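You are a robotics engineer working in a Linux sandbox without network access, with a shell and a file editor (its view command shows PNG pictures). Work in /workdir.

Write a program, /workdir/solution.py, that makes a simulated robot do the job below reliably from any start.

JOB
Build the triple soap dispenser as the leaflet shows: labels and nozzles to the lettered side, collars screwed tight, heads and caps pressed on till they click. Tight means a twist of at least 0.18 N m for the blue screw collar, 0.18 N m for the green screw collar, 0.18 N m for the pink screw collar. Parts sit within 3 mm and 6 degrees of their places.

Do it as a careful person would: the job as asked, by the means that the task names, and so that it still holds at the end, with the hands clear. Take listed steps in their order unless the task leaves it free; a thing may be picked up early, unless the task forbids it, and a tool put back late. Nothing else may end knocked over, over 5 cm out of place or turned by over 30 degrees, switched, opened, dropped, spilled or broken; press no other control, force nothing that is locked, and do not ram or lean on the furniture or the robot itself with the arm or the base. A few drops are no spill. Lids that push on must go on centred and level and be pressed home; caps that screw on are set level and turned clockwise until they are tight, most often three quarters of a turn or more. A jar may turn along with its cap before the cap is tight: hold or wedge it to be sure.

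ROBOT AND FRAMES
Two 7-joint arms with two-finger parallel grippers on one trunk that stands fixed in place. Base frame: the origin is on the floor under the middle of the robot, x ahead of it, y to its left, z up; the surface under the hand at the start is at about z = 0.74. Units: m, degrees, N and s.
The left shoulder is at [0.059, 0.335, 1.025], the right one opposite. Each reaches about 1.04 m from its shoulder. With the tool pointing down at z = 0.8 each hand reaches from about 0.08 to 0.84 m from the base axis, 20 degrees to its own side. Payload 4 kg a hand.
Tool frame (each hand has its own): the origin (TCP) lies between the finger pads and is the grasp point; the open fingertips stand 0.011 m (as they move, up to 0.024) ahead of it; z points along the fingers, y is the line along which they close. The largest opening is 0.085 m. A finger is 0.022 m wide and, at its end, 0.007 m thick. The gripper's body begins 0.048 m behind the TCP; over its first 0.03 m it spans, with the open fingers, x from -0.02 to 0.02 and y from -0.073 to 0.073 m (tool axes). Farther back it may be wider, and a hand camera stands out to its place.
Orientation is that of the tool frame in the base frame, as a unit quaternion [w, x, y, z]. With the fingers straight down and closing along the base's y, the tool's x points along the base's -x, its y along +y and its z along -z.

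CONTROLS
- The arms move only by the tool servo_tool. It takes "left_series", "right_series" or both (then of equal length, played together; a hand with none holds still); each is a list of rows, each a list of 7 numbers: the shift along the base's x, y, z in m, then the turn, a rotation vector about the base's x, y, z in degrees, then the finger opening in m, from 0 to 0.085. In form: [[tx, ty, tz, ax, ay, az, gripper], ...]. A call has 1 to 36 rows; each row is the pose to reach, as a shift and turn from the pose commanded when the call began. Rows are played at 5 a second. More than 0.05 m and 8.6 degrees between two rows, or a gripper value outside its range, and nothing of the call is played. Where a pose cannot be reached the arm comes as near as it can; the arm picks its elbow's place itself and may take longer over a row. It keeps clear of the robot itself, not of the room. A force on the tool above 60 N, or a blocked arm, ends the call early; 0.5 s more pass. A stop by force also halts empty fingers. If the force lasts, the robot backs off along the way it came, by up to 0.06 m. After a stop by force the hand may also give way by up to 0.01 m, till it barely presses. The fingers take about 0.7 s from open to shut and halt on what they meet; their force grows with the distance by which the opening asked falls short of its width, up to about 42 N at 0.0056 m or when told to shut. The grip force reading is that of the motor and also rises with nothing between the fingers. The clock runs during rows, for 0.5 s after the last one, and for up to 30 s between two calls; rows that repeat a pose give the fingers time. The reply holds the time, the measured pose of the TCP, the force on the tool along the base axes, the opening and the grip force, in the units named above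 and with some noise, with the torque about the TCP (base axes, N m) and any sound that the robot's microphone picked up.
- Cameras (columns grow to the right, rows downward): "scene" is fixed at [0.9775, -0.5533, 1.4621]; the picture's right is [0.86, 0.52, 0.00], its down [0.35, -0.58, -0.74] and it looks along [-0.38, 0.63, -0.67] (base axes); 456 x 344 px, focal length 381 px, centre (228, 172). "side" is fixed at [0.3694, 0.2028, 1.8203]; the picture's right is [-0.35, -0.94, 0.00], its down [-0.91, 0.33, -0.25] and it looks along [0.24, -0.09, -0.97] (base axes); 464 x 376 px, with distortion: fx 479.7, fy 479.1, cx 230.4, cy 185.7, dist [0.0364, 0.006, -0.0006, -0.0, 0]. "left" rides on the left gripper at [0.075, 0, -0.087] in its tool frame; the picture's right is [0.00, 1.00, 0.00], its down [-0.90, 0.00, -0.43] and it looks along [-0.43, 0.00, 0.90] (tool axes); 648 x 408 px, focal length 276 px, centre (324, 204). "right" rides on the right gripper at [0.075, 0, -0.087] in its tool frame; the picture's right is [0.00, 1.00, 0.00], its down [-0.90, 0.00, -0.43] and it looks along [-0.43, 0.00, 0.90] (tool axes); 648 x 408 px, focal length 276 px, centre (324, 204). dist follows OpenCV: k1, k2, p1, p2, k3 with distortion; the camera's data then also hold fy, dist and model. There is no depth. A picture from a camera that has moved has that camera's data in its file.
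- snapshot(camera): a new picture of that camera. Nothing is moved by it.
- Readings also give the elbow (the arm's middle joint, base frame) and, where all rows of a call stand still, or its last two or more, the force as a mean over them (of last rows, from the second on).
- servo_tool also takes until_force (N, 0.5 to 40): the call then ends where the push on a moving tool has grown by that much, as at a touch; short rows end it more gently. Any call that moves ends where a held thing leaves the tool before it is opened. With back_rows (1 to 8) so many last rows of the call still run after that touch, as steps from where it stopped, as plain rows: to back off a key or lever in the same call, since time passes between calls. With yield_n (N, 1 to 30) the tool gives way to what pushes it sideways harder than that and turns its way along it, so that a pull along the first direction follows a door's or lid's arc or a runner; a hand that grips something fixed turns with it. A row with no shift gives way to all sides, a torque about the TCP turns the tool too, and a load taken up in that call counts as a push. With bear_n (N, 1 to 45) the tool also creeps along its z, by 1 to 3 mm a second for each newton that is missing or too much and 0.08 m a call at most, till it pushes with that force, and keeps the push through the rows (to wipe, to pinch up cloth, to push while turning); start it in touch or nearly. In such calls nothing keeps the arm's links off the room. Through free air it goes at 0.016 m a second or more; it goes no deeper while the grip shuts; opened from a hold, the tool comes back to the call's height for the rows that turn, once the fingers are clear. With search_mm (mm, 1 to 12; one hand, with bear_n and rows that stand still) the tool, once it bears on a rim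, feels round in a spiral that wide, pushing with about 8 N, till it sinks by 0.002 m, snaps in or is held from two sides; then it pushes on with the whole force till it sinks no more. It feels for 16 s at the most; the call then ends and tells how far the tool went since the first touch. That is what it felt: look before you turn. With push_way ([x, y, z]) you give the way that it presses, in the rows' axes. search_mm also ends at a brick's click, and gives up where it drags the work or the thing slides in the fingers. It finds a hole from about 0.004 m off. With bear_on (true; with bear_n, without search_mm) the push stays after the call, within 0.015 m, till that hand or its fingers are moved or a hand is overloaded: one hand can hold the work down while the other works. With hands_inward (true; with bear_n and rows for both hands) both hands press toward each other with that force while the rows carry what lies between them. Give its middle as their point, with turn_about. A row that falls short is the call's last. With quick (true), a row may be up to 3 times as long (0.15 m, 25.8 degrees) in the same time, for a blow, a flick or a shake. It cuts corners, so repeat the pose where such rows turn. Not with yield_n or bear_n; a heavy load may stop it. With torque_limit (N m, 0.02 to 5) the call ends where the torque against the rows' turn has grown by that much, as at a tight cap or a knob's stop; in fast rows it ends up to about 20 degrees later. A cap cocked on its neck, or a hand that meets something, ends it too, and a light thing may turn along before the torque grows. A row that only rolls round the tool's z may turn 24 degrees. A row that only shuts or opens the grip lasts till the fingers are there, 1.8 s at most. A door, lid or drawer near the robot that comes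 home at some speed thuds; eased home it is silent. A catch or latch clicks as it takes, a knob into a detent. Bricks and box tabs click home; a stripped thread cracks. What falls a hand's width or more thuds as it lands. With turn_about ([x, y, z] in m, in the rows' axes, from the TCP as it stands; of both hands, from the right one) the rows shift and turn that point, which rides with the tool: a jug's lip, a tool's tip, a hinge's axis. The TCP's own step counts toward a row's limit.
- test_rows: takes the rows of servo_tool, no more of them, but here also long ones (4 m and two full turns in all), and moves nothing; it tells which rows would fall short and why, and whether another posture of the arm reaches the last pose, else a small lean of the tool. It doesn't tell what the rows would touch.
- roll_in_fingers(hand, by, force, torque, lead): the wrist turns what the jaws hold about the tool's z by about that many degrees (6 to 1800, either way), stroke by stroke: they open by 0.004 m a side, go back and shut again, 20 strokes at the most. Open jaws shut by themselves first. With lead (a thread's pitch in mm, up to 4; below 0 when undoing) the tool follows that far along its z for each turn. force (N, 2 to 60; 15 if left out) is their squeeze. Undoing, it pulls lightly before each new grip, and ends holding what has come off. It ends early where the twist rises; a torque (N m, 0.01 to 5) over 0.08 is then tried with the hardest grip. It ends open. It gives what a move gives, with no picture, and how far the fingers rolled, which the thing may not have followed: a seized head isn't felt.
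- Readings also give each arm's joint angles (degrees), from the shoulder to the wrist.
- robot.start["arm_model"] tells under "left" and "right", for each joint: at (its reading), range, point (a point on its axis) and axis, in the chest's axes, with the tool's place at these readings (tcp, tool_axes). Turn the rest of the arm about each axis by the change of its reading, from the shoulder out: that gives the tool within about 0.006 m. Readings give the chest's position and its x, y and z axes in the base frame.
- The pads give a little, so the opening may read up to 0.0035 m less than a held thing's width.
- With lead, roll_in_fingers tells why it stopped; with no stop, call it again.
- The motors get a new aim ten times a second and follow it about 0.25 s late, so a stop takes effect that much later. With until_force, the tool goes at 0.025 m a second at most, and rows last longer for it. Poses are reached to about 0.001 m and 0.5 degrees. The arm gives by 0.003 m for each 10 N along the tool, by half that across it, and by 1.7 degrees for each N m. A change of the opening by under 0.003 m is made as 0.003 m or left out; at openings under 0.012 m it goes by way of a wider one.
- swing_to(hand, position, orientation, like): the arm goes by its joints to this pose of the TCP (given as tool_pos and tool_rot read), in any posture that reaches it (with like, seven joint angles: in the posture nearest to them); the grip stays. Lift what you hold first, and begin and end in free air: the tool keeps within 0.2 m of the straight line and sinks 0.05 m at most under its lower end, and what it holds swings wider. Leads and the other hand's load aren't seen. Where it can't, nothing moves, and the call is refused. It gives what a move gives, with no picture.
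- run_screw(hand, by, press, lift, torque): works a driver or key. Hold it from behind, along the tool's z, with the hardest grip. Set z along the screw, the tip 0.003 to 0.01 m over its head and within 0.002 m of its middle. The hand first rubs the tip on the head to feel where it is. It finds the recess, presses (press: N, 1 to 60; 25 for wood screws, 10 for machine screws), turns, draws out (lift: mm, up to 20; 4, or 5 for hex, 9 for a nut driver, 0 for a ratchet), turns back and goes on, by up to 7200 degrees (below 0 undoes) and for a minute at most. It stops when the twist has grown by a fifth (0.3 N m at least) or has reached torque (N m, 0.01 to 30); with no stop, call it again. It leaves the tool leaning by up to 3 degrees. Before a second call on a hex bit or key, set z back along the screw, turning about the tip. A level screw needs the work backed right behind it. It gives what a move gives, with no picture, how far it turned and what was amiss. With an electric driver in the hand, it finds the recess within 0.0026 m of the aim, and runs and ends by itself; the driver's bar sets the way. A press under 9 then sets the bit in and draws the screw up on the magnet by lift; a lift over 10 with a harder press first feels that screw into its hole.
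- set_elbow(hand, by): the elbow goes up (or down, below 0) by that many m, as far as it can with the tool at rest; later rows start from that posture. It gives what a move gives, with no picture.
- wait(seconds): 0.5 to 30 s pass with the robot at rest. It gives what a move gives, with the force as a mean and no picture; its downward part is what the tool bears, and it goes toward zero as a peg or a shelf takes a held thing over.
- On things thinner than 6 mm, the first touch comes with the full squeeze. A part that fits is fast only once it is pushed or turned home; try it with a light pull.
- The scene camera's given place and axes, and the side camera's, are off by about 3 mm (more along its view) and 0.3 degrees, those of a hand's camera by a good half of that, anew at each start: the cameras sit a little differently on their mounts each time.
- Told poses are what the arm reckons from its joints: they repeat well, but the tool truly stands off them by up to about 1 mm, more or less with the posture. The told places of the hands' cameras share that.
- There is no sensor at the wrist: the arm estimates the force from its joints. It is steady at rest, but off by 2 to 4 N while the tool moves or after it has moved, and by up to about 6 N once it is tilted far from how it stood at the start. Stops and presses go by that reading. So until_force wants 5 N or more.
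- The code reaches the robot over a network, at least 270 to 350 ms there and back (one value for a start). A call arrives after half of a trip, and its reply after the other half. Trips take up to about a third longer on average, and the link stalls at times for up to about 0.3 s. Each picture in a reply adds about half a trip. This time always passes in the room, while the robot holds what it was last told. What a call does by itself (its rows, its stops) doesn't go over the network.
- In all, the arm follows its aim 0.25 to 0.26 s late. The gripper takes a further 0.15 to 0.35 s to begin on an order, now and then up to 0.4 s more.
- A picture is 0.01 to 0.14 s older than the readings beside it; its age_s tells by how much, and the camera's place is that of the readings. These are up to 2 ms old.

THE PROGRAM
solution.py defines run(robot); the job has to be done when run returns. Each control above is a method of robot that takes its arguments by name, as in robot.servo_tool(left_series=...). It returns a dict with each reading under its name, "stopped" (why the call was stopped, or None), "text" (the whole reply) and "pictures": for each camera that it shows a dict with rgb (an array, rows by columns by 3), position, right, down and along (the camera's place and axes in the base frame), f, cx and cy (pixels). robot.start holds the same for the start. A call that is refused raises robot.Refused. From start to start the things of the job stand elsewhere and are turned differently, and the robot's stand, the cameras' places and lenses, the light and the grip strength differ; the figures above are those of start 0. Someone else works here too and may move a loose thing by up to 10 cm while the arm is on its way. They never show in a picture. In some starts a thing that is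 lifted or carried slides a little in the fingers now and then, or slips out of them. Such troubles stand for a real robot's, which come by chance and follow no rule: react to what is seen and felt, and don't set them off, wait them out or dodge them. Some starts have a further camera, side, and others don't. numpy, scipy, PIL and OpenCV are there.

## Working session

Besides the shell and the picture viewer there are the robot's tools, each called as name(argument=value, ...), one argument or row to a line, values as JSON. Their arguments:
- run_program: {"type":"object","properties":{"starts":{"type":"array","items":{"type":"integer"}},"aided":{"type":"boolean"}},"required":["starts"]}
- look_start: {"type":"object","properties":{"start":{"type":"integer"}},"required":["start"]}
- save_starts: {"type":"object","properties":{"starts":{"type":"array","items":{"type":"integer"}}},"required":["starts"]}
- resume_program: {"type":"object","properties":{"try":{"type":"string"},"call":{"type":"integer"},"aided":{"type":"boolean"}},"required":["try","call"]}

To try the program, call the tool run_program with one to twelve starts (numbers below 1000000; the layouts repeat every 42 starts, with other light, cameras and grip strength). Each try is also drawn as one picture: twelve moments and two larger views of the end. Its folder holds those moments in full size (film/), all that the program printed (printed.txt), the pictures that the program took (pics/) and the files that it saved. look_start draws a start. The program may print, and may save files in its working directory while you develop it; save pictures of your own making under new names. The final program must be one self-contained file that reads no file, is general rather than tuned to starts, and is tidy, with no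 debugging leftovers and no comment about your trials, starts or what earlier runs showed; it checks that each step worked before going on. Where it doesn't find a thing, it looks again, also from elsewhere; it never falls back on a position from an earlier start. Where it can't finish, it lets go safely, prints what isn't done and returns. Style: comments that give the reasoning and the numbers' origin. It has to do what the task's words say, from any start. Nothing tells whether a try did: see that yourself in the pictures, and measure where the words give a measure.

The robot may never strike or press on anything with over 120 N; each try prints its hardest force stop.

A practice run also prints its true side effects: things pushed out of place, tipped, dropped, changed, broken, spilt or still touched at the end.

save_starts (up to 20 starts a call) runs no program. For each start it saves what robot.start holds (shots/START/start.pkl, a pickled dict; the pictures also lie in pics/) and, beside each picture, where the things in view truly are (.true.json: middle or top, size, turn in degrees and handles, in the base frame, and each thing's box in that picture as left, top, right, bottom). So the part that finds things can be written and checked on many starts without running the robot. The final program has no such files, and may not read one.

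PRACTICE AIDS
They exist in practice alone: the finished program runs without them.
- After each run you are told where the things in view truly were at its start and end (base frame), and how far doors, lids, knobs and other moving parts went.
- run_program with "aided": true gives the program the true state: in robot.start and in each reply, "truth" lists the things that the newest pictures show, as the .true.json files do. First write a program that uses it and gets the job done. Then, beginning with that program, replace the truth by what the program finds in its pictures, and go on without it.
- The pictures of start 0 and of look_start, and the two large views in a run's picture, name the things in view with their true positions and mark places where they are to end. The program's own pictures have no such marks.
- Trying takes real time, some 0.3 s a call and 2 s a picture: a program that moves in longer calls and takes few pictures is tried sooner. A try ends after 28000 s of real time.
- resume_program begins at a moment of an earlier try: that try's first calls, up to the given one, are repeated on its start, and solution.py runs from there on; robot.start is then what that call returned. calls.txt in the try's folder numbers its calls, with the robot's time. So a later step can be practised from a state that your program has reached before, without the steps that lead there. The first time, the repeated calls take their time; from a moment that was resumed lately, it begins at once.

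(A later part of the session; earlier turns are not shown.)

```bash
cd /workdir && cat src/i_bench.py
```

```text
# ------------------------------------------------------------------------------------------------
# What is on the table, and the looking that keeps this up to date
# ------------------------------------------------------------------------------------------------

# x, y toward the arm's own side, roll and tilt of views that together cover the table and, being
# turned different ways, tell how the camera sits on its mount.
SURVEY = ((0.62, 0.42, 40, 12), (0.62, 0.14, 40, 12), (0.42, 0.07, 80, 0), (0.52, 0.14, 115, 0),
          (0.52, 0.42, 80, 0), (0.42, 0.42, 170, 10), (0.42, 0.14, 205, 10))
THERE = 0.35        # the least support of a fit; what is there has 0.45 or more, and chance gives about 0.2
FEW_EDGES = 20      # with fewer edge points in sight, a fit tells nothing


class Bench:
    def __init__(self, robot):
        readings = dict(robot.start)
        self.arms = [Arm(robot, side, readings) for side in ("left", "right")]
        self.room = None
        self.stand = Part("stand", STAND, colour="slate")
        self.rack = Part("rack", RACK, colour="wood")
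        self.trestle = Part("yoke rest", TRESTLE, colour="wood")
        self.fitted = [self.stand]      # the build
        self.in_doubt = False           # whether that has to be found again
        self.loose = [Part(f"{colour} bottle", BOTTLE, colour=colour) for colour in COLOURS]
        self.loose += [Part("yoke", YOKE, colour="slate")]
        self.loose += [Part(f"{colour} collar", COLLAR, colour=colour) for colour in COLOURS]
        self.loose += [Part(f"{colour} head", HEAD, colour=colour) for colour in COLOURS]
        self.loose += [Part("cap", CAP, colour="black") for _ in POSTS]
        self.loose += [Part("insert", INSERT, colour="white") for _ in SLOTS]

    @property
    def yoked(self):
        return any(part.kind is YOKE for part in self.fitted)

    def standing(self, but=None):
        """The parts that are in no hand and whose place is known."""
        return [part for part in self.fitted + self.loose + [self.rack, self.trestle]
                if part.pose is not None and part is not but and all(part is not arm.load for arm in self.arms)]

    def missing(self):
        """The parts whose place is not known, the tall ones first: they hide the others."""
        parts = [part for part in [self.rack, self.stand] + self.loose if part.pose is None and not part.racked]
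        return sorted(parts, key=lambda part: part.kind is not BOTTLE)

    def cloud(self, but=None):
        return np.concatenate([part.cloud for part in self.standing(but)] + [self.room.cloud])

    def top(self):
        """The height of the tallest part, also of one that may have been moved unseen."""
        return max([part.cloud[:, 2].max() for part in self.standing()] + [TABLE + BOTTLE.shape.height])

    def lose(self, part, where=None):
        """Gives up the part's place; the rack and the inserts in it go together."""
        racked = [other for other in self.loose if other.racked] + [self.rack]
        for other in racked if part in racked else [part]:
            other.lose(other.middle if where is None else where)

    # -- moving about ----------------------------------------------------------------------------

    def call_on(self, arm):
        """Only one arm works at a time; the other waits at its side."""
        for other in self.arms:
            if other is not arm:
                other.park()
        if not arm.load:
            arm.untwist()

    def route_to(self, arm, goal, low):
        """Straight, or else nearer the robot where the leaflet or the caddy is in the way, and untilted
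        where the wrist needs that. A low route goes round tall things and keeps from the table's edge."""
        skyline, routes = Skyline(self.cloud(), TABLE if low else self.top()), []
        for back, tilted in itertools.product((0, 0.06, 0.12, 0.18), (True, False)):
            by_way_of = [arm.within_reach(shifted(pose if tilted else plumb(pose), x=-back))
                         for pose in (arm.pose, goal) if back or not tilted]
            route = Route(arm, by_way_of + [goal], skyline, low)
            awkward = tilted and not all(arm.bends_well(pose) for pose in route.poses[2:-2])
            routes.append((route.excess + back / 50 + awkward / 100, route))
            if not route.excess and not awkward:
                break
        route = min(routes, key=lambda entry: entry[0])[1]
        return min([route, *route.bows()], key=lambda other: other.risk(self.room)) if low else route

    def travel(self, arm, goal, low=False):
        """To the goal, or as far above it as things demand. A load is carried `low` while all places
        are known, so that it comes to less harm if it falls."""
        self.call_on(arm)
        poses = self.route_to(arm, goal, low and not self.missing() and not self.in_doubt).poses
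        log("travel", len(poses), np.round([poses[k][2, 3] for k in (0, len(poses) // 4, len(poses) // 2, -1)], 3), np.round([poses[k][:2, 3] for k in (0, len(poses) // 2, -1)], 2).tolist() if low else "")
        arm.rise(poses[0][2, 3])
        arm.move(*map(arm.within_reach, poses[1:]), step=0.048)
        arm.raise_elbow()

    def withdraw(self, arm):
        """Straight up, till the fingertips are 3 cm above all parts."""
        arm.rise(min(CEILING, self.top() + 0.055))

    def viewpoints(self, middle):
        """The arms and the safe tool poses from which to look at this point. A loaded hand only shifts."""
        loaded = [arm for arm in self.arms if arm.load]
        # Under the ceiling, a held insert clears a fitted one by only a centimetre.
        skyline = Skyline(self.cloud(), self.top() - (0.015 if loaded else 0))
        shifts = np.array(list(itertools.product(np.linspace(-0.08, 0.08, 5), repeat=2)))
        for arm in loaded or self.arms:
            if arm.load:
                tools = [shifted(arm.pose, *shift) for shift in shifts]
            else:
                tools = [arm.facing((*(middle[:2] + 2 * shift), z), roll, tilt) for shift in shifts
                         for z, tilt in ((0.9, 0), (0.9, 25), (1.0, 0)) for roll in range(45, 280, 45)]
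            for tool, lift in zip(tools, skyline.lifts(arm, tools)):
                tool = shifted(tool, z=max(lift, 0.0))
                roomy = tool[2, 3] <= CEILING and (arm.load or arm.berth(tool) > 0.22)
                if roomy and arm.reaches(tool) and not arm.mishaps(tool):
                    yield arm, tool

    def look_at(self, points, normal=None, unlike=()):
        """A picture from where the points show best, in a list that is empty if they cannot be seen, and
        from another side than the views in `unlike`. A patch of wall has a `normal`."""
        parts, middle, options = self.standing(), points.mean(axis=0), []
        for arm, tool in self.viewpoints(middle):
            view = arm.view.from_tool(tool)
            eye = view.pose[:3, 3]
            worth = view.detail(points, parts) * (1 if normal is None else sharpness(view, points, normal))
            for other in unlike:        # in full from 45 degrees apart
                worth *= min(1.0, (1 - unit(eye - middle) @ unit(other.pose[:3, 3] - middle)) / 0.3)
            effort = length(tool[:3, 3] - arm.pose[:3, 3]) + abs(arm.roll(tool) - arm.roll(arm.pose)) / 400
            options.append((worth / (1 + effort + 10 * self.room.hides(middle, eye)), arm, tool))
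        worth, arm, tool = max(options, key=lambda option: option[0], default=(0, None, None))
        if worth <= 0:
            return []
        self.travel(arm, tool)
        return [arm.look()]

    def look_round(self, point, radius):
        """Three pictures of what is at this point, from different sides."""
        points = np.array([point + r * heading(angle) for angle in range(0, 360, 45) for r in (radius / 3, radius)])
        views = []
        for _ in range(3):
            views += self.look_at(points, unlike=views)
        return views

    def look_at_side(self, part, pose):
        """A picture, if one can be had, of where the labels would be with the part in about this pose."""
        points = np.concatenate([points for points, _ in label_patches(part, pose)])
        return self.look_at(points - 0.005 * pose[:3, 1], -pose[:3, 1])

    # -- finding ---------------------------------------------------------------------------------

    def survey(self):
        """Finds the room and the parts, and calibrates the cameras on them."""
        views = []
        for arm in reversed(self.arms):
            arm.untwist()
        for arm in self.arms:
            self.call_on(arm)
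            for x, y, roll, tilt in SURVEY:
                arm.move(arm.facing((x, arm.sign * y, CEILING), roll, tilt))
                views.append(arm.look())
        self.room = Room(views)
        found = [part for part in self.missing() if self.spot(part, views, self.room.area)]
        for arm in self.arms:
            calibrate(arm, [view for view in views if view.arm is arm], found)
        for part in found + [part for part in self.standing() if part.racked]:
            clearest = max(views, key=lambda view: view.detail(part.cloud[::5], self.standing(part)))
            self.refit(part, [clearest])
            if part.kind in (STAND, BOTTLE):
                part.front_known = read_front(part, views, self.standing())
        return True

    def spot(self, part, views, area):
        """Looks for a part standing upright in these views, and places what goes with it."""
        if not locate(part, views, self.standing(part), self.room, area):
            return False
        if part.kind is YOKE:
            self.trestle.pose = shifted(part.pose, z=-YOKE.rest)
        if part is self.rack:       # the inserts hang 12 mm above the table, in the slots that show them best
            slots = [Part("slot", INSERT, part.pose @ frame((x / 1e3, 0, 0.012)), "white") for x in SLOTS]
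            slots.sort(key=lambda slot: -Fit([slot], views, [part], on_table(0.002, 0), 0.003).support)
            for insert, slot in zip([other for other in self.loose if other.racked], slots):
                insert.pose = slot.pose
        return True

    def examine(self, part, view, refuted):
        """Goes to look closely at what may be the part in this view; tells whether it was. A part in
        plain sight gives a contrast of about 0.5, so 0.15 also lets in one that is half hidden."""
        for _ in range(2):
            contrast, point = sighting(part, [view], self.standing(), self.room, self.room.area, refuted)
            log("sighting", part.name, round(contrast, 2), point)
            if contrast < 0.15:
                break
            refuted.append(point)
            views = self.look_round(point, part.kind.size + 0.015)
            contrast, point = sighting(part, views, self.standing(), self.room, square(point[:2], 0.07))
            if contrast > 0.15 and recognise(part, views, self.standing(), point):
                log("FOUND", part.name, np.round(part.middle, 3), round(lean_of(part.pose)))
                if part.kind is YOKE and part.stands and abs(part.pose[2, 3] - TABLE - YOKE.rest) < 0.003:
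                    self.trestle.pose = shifted(part.pose, z=-YOKE.rest)
                return True
        return False

    def find(self, part):
        """Looks for a part from new places: first round where it was, then all over the table, as far
        as an arm reaches. What the fingers can take may have fallen over; the stand and rack do not."""
        areas, refuted = [self.room.area], []
        if part.last_seen is not None:
            areas[:0] = [square(part.last_seen, margin) for margin in (0.07, 0.22)]
        for area in areas:
            xy = Ground(area, 0.02).xy.reshape(-1, 2)
            unseen = np.insert(xy[(self.room.free(xy) > 0) & (xy[:, 0] < 0.93)], 2, TABLE + 0.01, axis=1)
            views = []
            while len(unseen) and len(views) < 14:
                crowd = np.linalg.norm(unseen[:, None, :2] - unseen[::5, :2], axis=2) < 0.17    # one picture's worth
                patch = crowd[:, crowd.sum(axis=0).argmax()]
                new = self.look_at(unseen[patch])
                views += new
                if new and part.kind.width and self.examine(part, new[0], refuted):
                    return
                if new and not part.kind.width and self.spot(part, views, self.room.area):
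                    return
                shown = new[0].shows(unseen, self.standing(), margin=25) if new else patch
                unseen = unseen[~(shown if shown.any() else patch)]
        raise Stuck(f"the {part.name} is nowhere to be seen")

    def find_front(self, part):
        """Looks at one side after the other until it is clear which has the label."""
        views, first = [], part.pose
        for yaw in range(0, 360, part.kind.outline_period):
            if not part.front_known:
                views += self.look_at_side(part, first @ upright(0, 0, 0, yaw))
                self.insist_on(part, views[-1:], 0.005)
                part.front_known = read_front(part, views, self.standing())
        if not part.front_known:
            raise Setback(f"the label of the {part.name} cannot be made out")

    def likely_moves(self, views):
        """The moves of the build, by up to 13 cm and 30 degrees, after which its colours and the bare
        table round it agree best with the views."""
        pivot, yaws = self.stand.pose[:3, 3], np.arange(-30, 31, 3.0)
        shifts = np.mgrid[-0.13:0.131:0.0065, -0.13:0.131:0.0065, :1].reshape(3, -1).T
        border = carry(self.stand.pose, np.insert(Prism(16, 0, 0, 127, 37).ring, 2, 0, axis=1))
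        patches = [(part.cloud[::9], part.colour) for part in self.fitted] + [(border, "bare")]
        scores = np.zeros((len(yaws), len(shifts)))
        for view, (points, colour) in itertools.product(views, patches):
            image = 0.3 + (view.likeness(colour) - 0.3) * view.open_pixels([])
            points = points[view.shows(points, self.fitted)] - pivot
            for row, yaw in zip(scores, yaws if len(points) else ()):
                moved = pivot + points @ turn((0, 0, -yaw)) + shifts[:, None]
                row += view.sample(image, view.project(moved)[0]).sum(axis=1)
        return [nudge(np.array([*shifts[best % len(shifts)], 0, 0, yaws[best // len(shifts)]]), pivot)
                for best in np.argsort(-scores, axis=None)[:60:5]]

    def find_build(self):
        """Finds the stand again, with all that is in it, and gives the views. Shifted along its length it
        still matches up to 0.6 of its edges, so the best of several fits is taken, and a poor one
        only after more views. Bottles may be askew till the yoke is on, so they are left out."""
        points = np.concatenate([part.cloud[::20] for part in self.fitted])
        views = self.look_at(points) or [arm.look() for arm in self.arms]
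        views += self.look_at(points, unlike=views)
        for least in (0.63, 0.56, 0.48, 0.4):
            views += self.look_at(points, unlike=views)
            moves = [np.eye(4)] + self.likely_moves(views)
            fits = [self.fit_build(views, 0.008, move, stand_only=not self.yoked) for move in moves]
            fit, move = max(fits, key=lambda entry: entry[0].support * (entry[0].count > 100))
            if fit.support > least:
                self.move_build(move)
                return views
        raise Stuck("the stand is nowhere to be seen")

    # -- measuring -------------------------------------------------------------------------------

    def refit(self, part, views, reach=0.005):
        """Sets a part onto its edges; tells whether it is there, as far as the views show."""
        if not views:
            return True
        trial, yaw = part.at(part.pose), 6 if part.kind.period or not part.stands else 0
        fit = Fit([trial], views, self.standing(part), on_table(reach, yaw), reach, frame(part.middle))
        if fit.count < FEW_EDGES:
            return True
        log("refit", part.name, np.round(fit.moved[[0, 1, 5]] * (1e3, 1e3, 1), 1), round(fit.support, 2), fit.count)
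        if fit.support > THERE:
            part.pose = trial.pose
        return fit.support > THERE

    def confirm(self, part, views):
        """Whether a fitted part is there. An empty neck has much the same edges as an insert's flange,
        but is not white."""
        if part.kind is INSERT:
            ring = carry(part.pose, [(*0.01 * heading(angle)[:2], 0.08) for angle in range(0, 360, 15)])
            white = [view.tint("bare", ring)[view.shows(ring, self.standing(), part)] for view in views]
            if sum(map(np.sum, white)) <= 0.5 * sum(map(len, white)):
                return False
        return self.refit(part, views, 0.003)

    def insist_on(self, part, views, reach):
        if not self.refit(part, views, reach):
            self.lose(part)
            raise Setback(f"the {part.name} is not where it was")

    def take_stock(self, view):
        """Gives up the places of parts that this view shows to have gone. A part that is there fills
        0.2 of its outline with its colour at the least, and a big one 0.45."""
        for part in self.loose + [self.rack]:
            if part in self.standing() and part.kind is not INSERT:
                points = part.cloud[::5]
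                shown = view.shows(points, self.standing(), but=part)
                least = 0.3 if part.kind.size > 0.05 else 0.12
                if shown.mean() > 0.6 and view.tint(part.colour, points[shown]).mean() < least:
                    log("GONE", part.name)
                    self.lose(part)

    def fit_build(self, views, reach, move=np.eye(4), stand_only=False):
        """Fits all that is built so far as one body, starting after this move; gives the fit and the whole move."""
        trials = [part.at(move @ part.pose) for part in self.fitted]
        others = trials + [part for part in self.standing() if part not in self.fitted]
        fit = Fit(trials[:1] if stand_only else trials, views, others, on_table(max(reach, 0.003), 1.5), reach)
        log("build", np.round(fit.moved[[0, 1, 5]] * (1e3, 1e3, 1), 1), round(fit.support, 2), fit.count)
        return fit, trials[0].pose @ inverse(self.stand.pose)

    def move_build(self, move):
        for part in self.fitted:
            part.pose = move @ part.pose

    def measure_build(self, views, reach):
        fit, move = self.fit_build(views, reach)
        if fit.support > THERE:
            self.move_build(move)
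        elif fit.count >= FEW_EDGES:
            raise Surprise("the stand is not where it was")

    def askew(self, bottle, views):
        """Whether a bottle is wedged in its pocket, where it then leans by 5 degrees; if so, its pose follows."""
        trial = bottle.at(bottle.pose)
        fit = Fit([trial], views, self.standing(bottle), (0.001, 0.001, 0.002, 4, 4, 2), 0.008)
        log("lean", bottle.name, round(lean_of(trial.pose), 1), round(fit.support, 2), fit.count)
        if lean_of(trial.pose) > 2.5 and fit.support > 0.45:
            bottle.pose = trial.pose
        return not bottle.stands

    def measure_load(self, arm, view):
        """Sees how the upright load sits in the fingers: a big one may have slid down, which one view
        tells from 3 mm on, and the facets of a neck or head turn it as the pads close. The place of
        a round part is known better from how it was taken than it can be seen here."""
        part, kind, fits = arm.load, arm.load.kind, []
        if not arm.holds(kind):
            raise Setback(f"the {part.name} has slipped in the fingers")
        if not kind.period:
            return
        seat = arm.pose @ arm.seat
        for slide in (0, 0.005, 0.01, 0.015) if kind.size > 0.05 else (0,):
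            view.held = [part.at(shifted(seat, z=-slide))]
            freedom = (0.0004, 0.0003, 0.002 if slide else 0.0002, 0.3, 0.3, 0.5 if kind.flats else 4)
            between_pads = upright(*carry(view.held[0].pose, (0, 0, kind.low)), tool_yaw(arm.pose))
            fit = Fit(view.held, [view], self.standing(), freedom, 0.003, between_pads)
            slid = seat[2, 3] - view.held[0].pose[2, 3]
            if not slide or slid > 0.003:
                fits.append((fit.support - (0.1 if slide else 0), slid, view.held, fit))
        _, slid, view.held, fit = max(fits, key=lambda entry: entry[0])
        log("in hand", round(arm.width * 1e3, 1), round(slid * 1e3, 1), np.round(fit.moved * (1e3, 1e3, 1e3, 1, 1, 1), 1), round(fit.support, 2), fit.count)
        if fit.support < 0.3:
            view.held = [part.at(seat)]
        elif kind is HEAD:
            view.held = [part.at(seat @ upright(0, 0, 0, fit.moved[5]))]
        elif slid > 0.003:
            arm.seat = inverse(arm.pose) @ shifted(seat, z=-slid)
        arm.grip = inverse(arm.pose) @ view.held[0].pose
```

```bash
cd /workdir && cat src/j_job.py
```

```text
# ------------------------------------------------------------------------------------------------
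# The job
# ------------------------------------------------------------------------------------------------

class Step:
    """One part to fit: its foot goes to `x` and `z` in the stand's frame, centred on the `host`
    below it if there is one. It may first meet something `entry` higher, has passed every rim once
    it is `inside` higher, and rests `proud` higher until it is pressed. All in mm, as felt with the parts."""

    def __init__(self, name, kind, colour, x, z, entry, inside, proud=0.0, host=None):
        self.name, self.kind, self.colour, self.host = name, kind, colour, host
        self.x, self.z, self.entry, self.inside, self.proud = np.divide((x, z, entry, inside, proud), 1e3)
        self.plan = None        # by which a part was put in
        self.done = False


def leaflet_steps():
    """Left and right are as seen from the lettered side."""
    pockets, posts = list(zip(COLOURS, POCKETS)), zip(("left", "right"), POSTS)
    return ([Step(f"{colour} bottle", BOTTLE, colour, x, 8, 22, 10) for colour, x in pockets]
            + [Step("yoke", YOKE, "slate", 0, 93.5, 27, 4.5)]
            + [Step(f"{side} cap", CAP, "black", x, 101.5, 12, 5.2, 1.7) for side, x in posts]
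            + [Step(f"{colour} bottle's insert", INSERT, "white", x, 42.5, 78, 5, host=BOTTLE) for colour, x in pockets]
            + [Step(f"{colour} collar", COLLAR, colour, x, 113.8, 49, 4, host=BOTTLE) for colour, x in pockets]
            + [Step(f"{colour} head", HEAD, colour, x, 152, 11, 6, 1.2, host=COLLAR) for colour, x in pockets])


# Where to try next when a part lands on a rim: mm along the tool's level x and y and, for a bottle,
# degrees. The fits leave 0.7 mm and 3 degrees of play, and depth along the camera's view (x) is seen worst.
RETRIES = ((0, 0, 0), (0, 0, 3.5), (0, 0, -3.5), (0.8, 0, 0), (-0.8, 0, 0), (0, 0.8, 0), (0, -0.8, 0),
           (1.6, 0.6, 0), (-1.6, -0.6, 0), (1.6, -0.6, 0), (-1.6, 0.6, 0))
PITCH = 0.003           # of the collar's thread, which is two turns long
TIGHT = 0.3             # N m; the job asks for 0.18, the reading may be off by 0.1, and the fingers slip at 0.5
MIDDLE = (0.5, 0.0)     # where both arms reach best
ATTEMPTS = 16           # for each step; turning a fallen part the right way up takes up to three of them
DETOUR = {0: 0, 30: 4, 55: 30, 82: 15, 90: 15, 180: 30}     # the cost of putting a part aside at this lean


class Job:
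    def __init__(self, robot):
        self.bench, self.steps = Bench(robot), leaflet_steps()
        self.setbacks = (Setback, robot.Refused, ValueError, cv2.error)     # the last two: a fit was left without data
        self.upset = False      # whether the hands have yet to come clear after a setback
        self.in_hand = None     # the plan by which the load goes into its place, while that holds good

    def to_do(self):
        return [step for step in self.steps if not step.done]

    def host_of(self, step):
        pocket = carry(self.bench.stand.pose, (step.x, 0, 0))
        return min((part for part in self.bench.fitted if part.kind is step.host),
                   key=lambda part: length(part.pose[:2, 3] - pocket[:2]))

    def place_of(self, step):
        place = self.bench.stand.pose @ frame((step.x, 0, step.z))
        if step.host:
            place[:2, 3] = self.host_of(step).pose[:2, 3]
        return place

    # -- the course of the work ------------------------------------------------------------------

    def work(self):
        self.persist(self.bench.survey)
        for _ in range(2 * len(self.steps)):        # a step that was done may have to be done again
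            self.persist(self.advance)
            if not self.to_do():
                return
        raise Stuck("the parts do not stay in their places")

    def persist(self, action):
        """Repeats the action till it tells that it is done."""
        for _ in range(ATTEMPTS):
            try:
                if self.upset:
                    self.recover()
                if action():
                    return
            except self.setbacks as why:
                print(f"Setback: {why}")
                self.upset = True
                self.bench.in_doubt |= isinstance(why, Surprise)
        raise Stuck("it went wrong too often")

    def advance(self):
        """Gets the next step done, or else one move nearer to that."""
        bench = self.bench
        if not any(arm.load for arm in bench.arms):
            for part in bench.missing():
                bench.find(part)
        if bench.in_doubt:
            self.review()
        step = self.to_do()[0]
        if not step.plan:
            self.bring(step)
        if step.plan:
            self.secure(step)
            step.done = True
        return step.done

    def review(self):
        """Finds the build again. Till the yoke is on, a knock can also wedge a bottle in its pocket."""
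        views = self.bench.find_build()
        for step in self.steps:
            if step.plan and not self.bench.yoked and self.bench.askew(step.plan.part, views):
                self.take_back(step)
        self.bench.in_doubt = False

    @staticmethod
    def as_held(arm):
        return [Plan(0, arm.load, arm, inverse(arm.grip), arm.opening)]

    def bring(self, step):
        """Takes a part, unless one is in hand, to its place or to where it can be taken better."""
        bench = self.bench
        arm = next((arm for arm in bench.arms if arm.load), None)
        if arm:
            plan = self.in_hand and arm.holds(arm.load.kind) and self.direct(step, self.as_held(arm))
            plan, self.in_hand = plan or self.aside_at_once(self.as_held(arm)), plan
        else:
            bench.find_front(bench.stand)
            plan, direct = self.choose(step)
            if not plan:
                return self.drag(self.parts_for(step)[0])
            self.take(plan)
            self.in_hand = plan if direct else None
        if self.in_hand:
            self.put(step, plan)
        else:
            self.set_down(plan)

    def recover(self):
        """Ends with the hands above the parts, holding nothing but a load that is still there."""
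        bench = self.bench
        for arm in bench.arms:
            arm.call("wait", seconds=1.0)       # fingers that have lost their load take 0.7 s to shut
            if arm.load and arm.width < 0.003:
                bench.lose(arm.load, arm.pose[:3, 3])
                arm.load = None
            elif not arm.load and arm.opening == 0 and arm.width > 0.003:
                arm.set_fingers(arm.width + RELEASE)
            if not arm.load:
                with contextlib.suppress(Setback):      # travelling checks the height again
                    bench.withdraw(arm)
        self.upset = False

    def stand_down(self):
        """Puts down what is still held, if need be on whatever is below, and takes the hands away."""
        for arm in self.bench.arms:
            with contextlib.suppress(Stuck, *self.setbacks):
                if arm.load:
                    self.set_down(self.aside_at_once(self.as_held(arm)))
            with contextlib.suppress(*self.setbacks):
                if arm.load:
                    arm.feel_to(shifted(arm.pose, z=TABLE - arm.pose[2, 3]), force=7)
                    self.let_go(arm)
                self.bench.withdraw(arm)
                arm.park()

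    # -- choosing --------------------------------------------------------------------------------

    def takings(self, part, lean=0, cloud=None, thorough=False):
        """The ways to take a part so that it can be brought to this lean. Odd holds are tried only if
        the usual ones are poor, which they are from a cost of 9 on."""
        arms, cloud = self.bench.arms, self.bench.cloud(part) if cloud is None else cloud
        usual = standing_holds(part.kind) if (part.stands and not lean) or part.kind.flats else fallen_holds(part, lean)
        plans = takings(arms, part, usual, cloud)
        if thorough and not part.kind.flats and all(plan.cost > 9 for plan in plans):
            plans += takings(arms, part, fallen_holds(part, lean, cramped=True), cloud)
        return plans

    def direct(self, step, plans):
        """The best of the plans that leads into the step's place, turned any way that looks the same."""
        ends = [self.place_of(step) @ upright(0, 0, 0, yaw) for yaw in range(0, 360, step.kind.period or 15)]
        return plans and best_plan(plans, lambda hold: ends, self.bench.cloud(plans[0].part), step.entry + 0.04)

    def open_spots(self, part, count=5):
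        """Places near the middle of the table with the most room round them, and far enough from its
        edges for a round part to roll a little."""
        xy = Ground((0.3, -0.45, 0.75, 0.45), 0.02).xy.reshape(-1, 2)
        xy = xy[self.bench.room.free(xy) > part.kind.size + 0.04]
        room = KDTree(self.bench.cloud(part)[:, :2]).query(xy)[0] - part.kind.size
        worth = np.where(room > 0.005, np.minimum(room, 0.08) - 0.15 * np.linalg.norm(xy - MIDDLE, axis=1), -np.inf)
        spots = []
        while len(spots) < count and worth.max(initial=-np.inf) > -np.inf:
            spots.append(xy[worth.argmax()])
            worth[np.linalg.norm(xy - spots[-1], axis=1) < 0.1] = -np.inf
        return spots

    def aside(self, plans, lean, wanted=lambda end: True):
        """The best of the plans that leads to an open spot, with the part at this lean."""
        if not plans:
            return None
        part, spots = plans[0].part, self.open_spots(plans[0].part)

        def ends_for(hold):
            return [resting(part.kind, hold, lean, xy, yaw) for xy in spots for yaw in range(0, 360, 30)]

        plan = best_plan(plans, ends_for, self.bench.cloud(part), 0.06, wanted)
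        if plan:
            plan.cost += DETOUR[lean]
        return plan

    def aside_at_once(self, plans):
        """The same for a part that is already in the hand, at any lean at which it may be let go."""
        plan = cheapest(self.aside(plans, lean) for lean in plans[0].part.kind.rests)
        if not plan:
            raise Stuck(f"there is no room to put the {plans[0].part.name} down")
        return plan

    def onward(self, step, part, limit):
        """The best way to put the part aside such that the next grip gets it further for under `limit`."""
        costs, best = {}, None

        def helps(end):
            there, lean = part.at(end), lean_of(end)
            yaw = round(yaw_of(end) / 20) if part.kind.period else 0
            key = (*np.round(there.middle[:2], 2), *np.round(end[:2, 2], 1), yaw)
            if key not in costs:
                plans = self.takings(there, 90 if lean > 135 else 0, self.bench.cloud(part))
                plan = self.direct(step, plans) if part.stands or part.kind is INSERT else cheapest(plans)
                costs[key] = plan.cost if plan else math.inf
            return costs[key] < limit

        for lean in part.kind.rests:
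            if not best or best.cost > DETOUR[lean] + 3:
                wanted = helps if part.stands or lean > 45 else lambda end: True        # standing it up always helps
                best = cheapest([best, self.aside(self.takings(part, lean, thorough=True), lean, wanted)])
        return best

    def parts_for(self, step):
        return [part for part in self.bench.loose if (part.kind, part.colour) == (step.kind, step.colour)]

    def choose(self, step):
        """A plan, if there is one, and whether it leads into the step's place. Where no one grip suits
        both ends, or the part has fallen over, it leads to an open spot; where no grip reaches, it takes
        a neighbour away."""
        bench, parts = self.bench, self.parts_for(step)
        if step.kind is BOTTLE and parts[0].stands:
            bench.find_front(parts[0])
        plan = cheapest(self.direct(step, self.takings(part)) for part in parts if part.stands or part.kind is INSERT)
        if plan:
            return plan, True
        for limit in (9, math.inf):
            plan = plan or cheapest(self.onward(step, part, limit) for part in parts)
        for other in sorted(bench.loose, key=lambda other: length(other.middle - parts[0].middle))[1:4]:
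            if not plan and not other.racked and length(other.middle - parts[0].middle) < other.kind.size + 0.1:
                plan = cheapest(self.aside(self.takings(other, lean), lean) for lean in other.kind.rests)
        return plan, False

    # -- taking and setting down -----------------------------------------------------------------

    def take(self, plan):
        """Comes down on the part in two stages, and sees before each that it is still there."""
        bench, arm, part, kind = self.bench, plan.arm, plan.part, plan.part.kind
        log("TAKE", part.name, arm.side, "cost", round(plan.cost, 1), "tilt", round(tool_tilt(part.pose @ plan.hold)), round(tool_tilt(plan.end @ plan.hold)), "lean", round(lean_of(part.pose)), round(lean_of(plan.end)), "roll", round(arm.roll(part.pose @ plan.hold)), round(arm.roll(plan.end @ plan.hold)))
        arm.opening = plan.opening
        bench.travel(arm, shifted(part.pose @ plan.hold, z=0.1))
        for height, reach in ((0.035, 0.005), (0.0, 0.003)):
            view = arm.look()
            bench.take_stock(view)
            if bench.missing():
                raise Setback(f"the {bench.missing()[0].name} is not where it was")
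            bench.insist_on(part, [view], reach)
            for other in bench.loose:
                if height and other is not part and length(other.middle - part.middle) < 0.13:
                    bench.refit(other, [view])
            if clearance(part.pose @ plan.hold, plan.opening, bench.cloud(part)) < 0.001:
                raise Setback(f"there is less room round the {part.name} than it seemed")
            arm.descend(arm.above(part.pose @ plan.hold, height), within=0.002 if height else 0.001)
        arm.set_fingers(0)
        if not arm.holds(kind):
            arm.shunned.append(arm.pose)
            bench.lose(part)
            raise Setback(f"the fingers did not close on the {part.name}")
        arm.load, part.racked = part, False
        arm.grip = arm.seat = squared(inverse(arm.pose) @ part.pose, kind)

    def let_go(self, arm):
        part, arm.load = arm.load, None
        arm.set_fingers(part.kind.width + RELEASE)

    def set_down(self, plan):
        """Lowers the load till it touches. It may settle or roll as it is let go, so it is looked for anew."""
        bench, arm, tool = self.bench, plan.arm, plan.end @ inverse(plan.arm.grip)
        bench.travel(arm, shifted(tool, z=0.03), low=True)
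        arm.descend(shifted(tool, z=0.02))
        arm.feel_to(shifted(tool, z=-0.001), force=7, step=0.005)
        log("SET DOWN", round((arm.pose[2, 3] - tool[2, 3]) * 1e3, 1))
        self.let_go(arm)
        bench.lose(plan.part, carry(plan.end, plan.part.kind.middle))
        arm.move(arm.pose @ frame((0, 0, -0.025)), step=0.01, within=0.006)
        bench.withdraw(arm)

    def touch(self, arm, tool):
        """Sets the shut fingertips on something at about this pose; gives the force read before that."""
        self.bench.call_on(arm)
        arm.opening = 0.0
        self.bench.travel(arm, shifted(tool, z=0.03))
        arm.descend(shifted(tool, z=0.008))
        idle = arm.force
        if not arm.feel_to(shifted(tool, z=-0.008), force=6, step=0.004):
            raise Setback("the fingertips met nothing")
        return idle

    def drag(self, part):
        """Draws a part that no grip reaches 6 cm into the open by bearing on it: the pads take hold of it
        better than the table does. It is then looked for anew."""
        bench, points, options = self.bench, part.cloud, []
        top = points[np.argmax(points[:, 2] - 0.2 * np.linalg.norm((points - part.middle)[:, :2], axis=1))]

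        def gap(shift):
            moved = points + shift
            return min([bench.room.free(moved[:, :2]).min(), 0.05]
                       + [other.kind.shape.distance(carry(inverse(other.pose), moved)).min()
                          for other in bench.standing(part)])

        for shift in (0.06 * heading(way) for way in range(0, 360, 30)):
            gaps = [gap(share * shift) for share in np.linspace(0, 1, 5)]
            if min(gaps) > min(gaps[0], 0.004) - 0.002 and not part.racked:
                cost, arm, tool = best_touch(bench.arms, top, bench.cloud(part), shift)
                options.append((cost - 200 * gaps[-1] + 50 * length((top + shift)[:2] - MIDDLE), arm, tool, shift))
        cost, arm, tool, shift = min(options, key=lambda option: option[0], default=(math.inf, None, None, None))
        try:
            if cost == math.inf:
                raise Setback(f"no grip reaches the {part.name}")
            log("DRAG", part.name, arm.side, round(tool_tilt(tool)), np.round(part.middle, 3), np.round(shift, 3))
            self.touch(arm, tool)
            arm.play(arm.path([shifted(arm.pose, *shift)], 0.006), bear_n=9, push_way=[0, 0, -1])
            bench.withdraw(arm)
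        finally:
            bench.lose(part)

    # -- fitting ---------------------------------------------------------------------------------

    def measure_fit(self, step, arm, views, reach):
        """Measures the load and its place in the same pictures, so that the camera's errors cancel. A
        host stands within a millimetre of its pocket's middle."""
        self.bench.measure_load(arm, views[-1])
        self.bench.measure_build(views, reach)
        if step.host:
            host = self.host_of(step)
            host.pose = frame((*carry(self.bench.stand.pose, (step.x, 0, 0))[:2], host.pose[2, 3]), host.pose[:3, :3])
            self.bench.refit(host, views, 0.002)

    def put(self, step, plan):
        """Sets the load into its place, presses it home if it snaps, and lets go."""
        bench, arm, part = self.bench, plan.arm, plan.part
        spin = upright(0, 0, 0, yaw_of(plan.end) - yaw_of(self.place_of(step)))

        def seated(above=0.0):
            return shifted(self.place_of(step) @ spin @ inverse(arm.grip), z=above)

        bench.travel(arm, seated(step.entry + 0.035), low=True)
        views = [arm.look()]
        self.measure_fit(step, arm, views, 0.005)
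        if part.kind in (BOTTLE, YOKE):     # they hide their own place, so that is also looked at from beside it
            along = np.linspace(-0.7, 0.7, 7) * part.kind.shape.radius
            mouth = [(x, y, step.entry + 0.003) for x in along for y in (-0.024, 0, 0.024)]
            views += bench.look_at(carry(self.place_of(step), mouth))
            self.measure_fit(step, arm, views, 0.003)
            bench.travel(arm, seated(step.entry + 0.035), low=True)
        arm.clicked = False
        idle = self.enter(step, arm, seated, views)
        if step.proud:
            arm.press((14, 18, 22, 26, 30), idle)       # from 26 to 30 N on, it slides in the fingers
        self.let_go(arm)
        part.pose, step.plan = self.place_of(step) @ spin, plan
        bench.loose.remove(part)
        bench.fitted.append(part)

    def enter(self, step, arm, seated, views):
        """Lowers the load till it touches, and tries beside that if it is on a rim. seated(above) is the
        tool's pose by the latest measures. Gives the force read before the touch."""
        for x, y, yaw in RETRIES:
            if arm.pose[2, 3] > seated(step.entry + 0.016)[2, 3]:
                arm.descend(seated(step.entry + 0.012))
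            views = views[-2:] + [arm.look()]
            self.measure_fit(step, arm, views, 0.002)
            shift = turn((0, 0, tool_yaw(arm.pose))) @ (x / 1e3, y / 1e3, 0)
            aim = nudge(np.array([*shift, 0, 0, yaw * (step.kind is BOTTLE)]), self.place_of(step)[:3, 3]) @ seated()
            arm.move(shifted(aim, z=step.entry + 0.004), step=0.01, within=0.0004)
            log("aim", np.round((arm.pose[:3, 3] - aim[:3, 3])[:2] * 1e3, 1), np.round(turn_between(aim, arm.pose), 1))
            idle = arm.force
            touched = arm.feel_to(shifted(aim, z=-0.01), force=8, step=0.004)
            log("TOUCH", x, round((arm.pose[2, 3] - aim[2, 3] - step.proud) * 1e3, 1), np.round((arm.pose[:3, 3] - aim[:3, 3])[:2] * 1e3, 1), np.round(arm.force - idle, 1))
            if not arm.holds(step.kind):
                raise Setback(f"the {arm.load.name} has slipped in the fingers")
            if touched and arm.pose[2, 3] - aim[2, 3] < step.inside:
                return idle
            arm.rise(aim[2, 3] + step.entry + 0.008)
        self.in_hand = None
        arm.shunned.append(arm.pose)
        raise Surprise(f"the {arm.load.name} does not go in")

    def take_back(self, step):
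        """Counts the step's part as loose again."""
        self.bench.fitted.remove(step.plan.part)
        self.bench.loose.append(step.plan.part)
        step.plan, step.done, self.in_hand = None, False, None

    def secure(self, step):
        """Checks the part that was just put in, and presses or screws it home if it is not yet."""
        self.check_place(step)
        if step.proud and not step.plan.arm.clicked:
            self.press_on_top(step.plan)
            self.check_place(step)
        if step.kind is BOTTLE:
            self.check_label(step)
        if step.kind is COLLAR:
            self.screw(step)

    def check_place(self, step):
        """Sees that the part has stayed in its place. The yoke hardly shows against the stand, but was
        felt to go down over pins and necks, which it cannot leave. A head cannot be turned after its
        click, so till then it is held to half of the 6 degrees that the job allows."""
        bench, arm, part = self.bench, step.plan.arm, step.plan.part
        bench.withdraw(arm)
        view = arm.look()
        bench.measure_build([view], 0.002)
        if not (part.kind is YOKE or bench.confirm(part, [view])
                or bench.confirm(part, bench.look_round(part.middle, 0.02))):
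            self.take_back(step)
            bench.lose(part)
            raise Setback(f"the {part.name} has not stayed in its place")
        log("FITTED", part.name, np.round((part.pose - self.place_of(step))[:2, 3] * 1e3, 1), round(wrap(yaw_of(part.pose) - yaw_of(self.place_of(step)), part.kind.period or 1), 1), arm.clicked)
        if part.kind is HEAD and not arm.clicked and abs(wrap(yaw_of(part.pose) - yaw_of(bench.stand.pose))) > 3:
            self.take_back(step)
            raise Setback(f"the {part.name} has turned")

    def check_label(self, step):
        """Sees, where the hands can get a view of it, that a bottle is not plain on the lettered side."""
        bottle = step.plan.part
        views = self.bench.look_at_side(bottle, bottle.pose)
        log("LABEL", round(label_evidence(bottle, bottle.pose, views, self.bench.standing()), 2))
        if label_evidence(bottle, bottle.pose, views, self.bench.standing()) < -0.2:
            self.take_back(step)
            bottle.front_known = False
            raise Setback(f"the label of the {bottle.name} is not on the lettered side")

    def press_on_top(self, plan):
        """With the shut fingertips, up to the 45 N that a push fit may take."""
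        arm, part = plan.arm, plan.part
        cost, _, tool = best_touch([arm], carry(part.pose, (0, 0, part.kind.shape.height)), self.bench.cloud(part))
        if cost == math.inf:
            raise Stuck(f"the fingertips cannot get at the top of the {part.name}")
        log("TOP", round(tool_tilt(tool)))
        arm.press((14, 22, 28, 34, 40, 45), self.touch(arm, tool))
        if not arm.clicked:
            raise Setback(f"the {part.name} has not clicked")

    # -- screwing --------------------------------------------------------------------------------

    def stroke_for(self, collar):
        """The arm and the holds, 8 degrees apart, of the best clockwise stroke round the collar: up to 200
        of the 290 degrees that the last joint can spare, about their middle. Far from the shoulder only a
        tilted tool reaches, and only over part of the circle."""
        cloud = nearby(self.bench.cloud(collar), carry(collar.pose, (0, 0, 0)))
        low, best = shifted(collar.pose, z=-2 * PITCH), (-math.inf, None, None)
        for arm, tilt in itertools.product(self.bench.arms, (0, 10, -10, 20, -20, 30, -30)):
            start = arm.bearing(collar.pose[:3, 3]) - yaw_of(collar.pose) + arm.sign * 160 + 144
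            holds = [tool_on(COLLAR, start - 8 * k, tilt) for k in range(37)]
            tools = [low @ hold for hold in holds]
            free = [arm.reaches(tool) and arm.reaches(shifted(tool, z=0.07)) and arm.stretch(tool) > 0.32
                    and clearance(tool, COLLAR.width + 0.002, cloud) > 0.0008 for tool in tools]
            for first, count in itertools.product(range(37), range(8, 26)):
                if first + count <= 37 and all(free[first:first + count]):
                    worth = (count - abs(tilt) / 2.5 - abs(first + count / 2 - 18) / 4
                             - 10 * abs(arm.stretch(tools[first]) - 0.52))
                    best = max(best, (worth, arm, holds[first:first + count]), key=lambda entry: entry[0])
        if not best[1]:
            raise Stuck(f"no grip can turn the {collar.name}")
        return best[1:]

    def stroke(self, arm, collar, holds, way):
        """Grips the collar, turns it along the holds (way 1) or back (way -1), and lets go. Gives the
        angle and the last twist, counted from the reading of the open hand. The bottle cannot turn along:
        its square pocket holds it."""
        tools, idle = [collar.pose @ hold for hold in holds[::way]], arm.twist
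        arm.move(shifted(arm.pose, z=0.004), shifted(tools[0], z=0.004), tools[0], within=0.001, if_needed=True)
        arm.set_fingers(0)
        if not arm.holds(COLLAR):
            raise Setback(f"the fingers did not close on the {collar.name}")
        # The tool follows the lead with half a millimetre of push; the last two holds are kept for tightening.
        poses = [shifted(tool, z=-0.0005 - way * PITCH * 8 * k / 360) for k, tool in enumerate(tools[:-2])]
        stopped = arm.play(poses[1:] + poses[-1:], torque_limit=TIGHT if way > 0 else 1.5)["stopped"]
        angle = wrap(tool_yaw(poses[0]) - tool_yaw(arm.pose) - 150 * way) + 150 * way
        # The hand springs back from that stop, so the collar is tightened by plain steps of 3 degrees.
        for _ in range(8):
            if way > 0 and (stopped or arm.twist - idle > TIGHT / 2) and arm.twist - idle < 1.5 * TIGHT:
                arm.play([nudge(np.array([0, 0, 0, 0, 0, -3.0]), collar.pose[:3, 3]) @ arm.pose] * 2)
        loaded = arm.twist
        arm.set_fingers(COLLAR.width + RELEASE)
        collar.pose = shifted(collar.pose, z=-PITCH * angle / 360)
        log("stroke", round(angle), bool(stopped), idle, loaded, arm.twist, round((arm.pose[2, 3] - poses[0][2, 3]) * 1e3, 1))
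        return angle, loaded - arm.twist

    def screw(self, step):
        """The collar is tight after about 720 degrees. If it stops well before that it is cocked, and
        if it goes on much longer the thread has not taken: then it is undone and set on anew."""
        bench, collar = self.bench, step.plan.part
        arm, holds = self.stroke_for(collar)
        log("SCREW", arm.side, len(holds), "tilt", round(180 - lean_of(holds[0])), "roll", round(arm.roll(collar.pose @ holds[0])))
        arm.opening = COLLAR.width + RELEASE
        bench.travel(arm, shifted(collar.pose @ holds[0], z=0.07))
        view = arm.look()
        bench.measure_build([view], 0.004)
        bench.refit(collar, [view], 0.002)
        arm.descend(collar.pose @ holds[0])

        def turned():
            return (self.place_of(step)[2, 3] - collar.pose[2, 3]) / PITCH * 360

        while turned() < 1150:
            angle, twist = self.stroke(arm, collar, holds, 1)
            if twist >= TIGHT and (turned() > 660 or angle < 20):       # an early stop is tried with a fresh grip
                break
        log("TIGHT", round(turned()))
        if 400 < turned() < 1150:
            return bench.withdraw(arm)
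        while turned() > -60:
            if self.stroke(arm, collar, holds, -1)[0] > -20:
                raise Stuck(f"the {collar.name} is jammed")
        collar.pose[2, 3] = self.place_of(step)[2, 3]
        self.take_back(step)
        raise Setback(f"the {collar.name} did not run down its thread")


def run(robot):
    job = Job(robot)
    try:
        job.work()
        print("The dispenser is built.")
    except Exception as why:        # whatever the cause, the hands are to end empty and clear
        print(f"Stopped: {why}. Not done: {', '.join(step.name for step in job.to_do())}.")
    job.stand_down()
```

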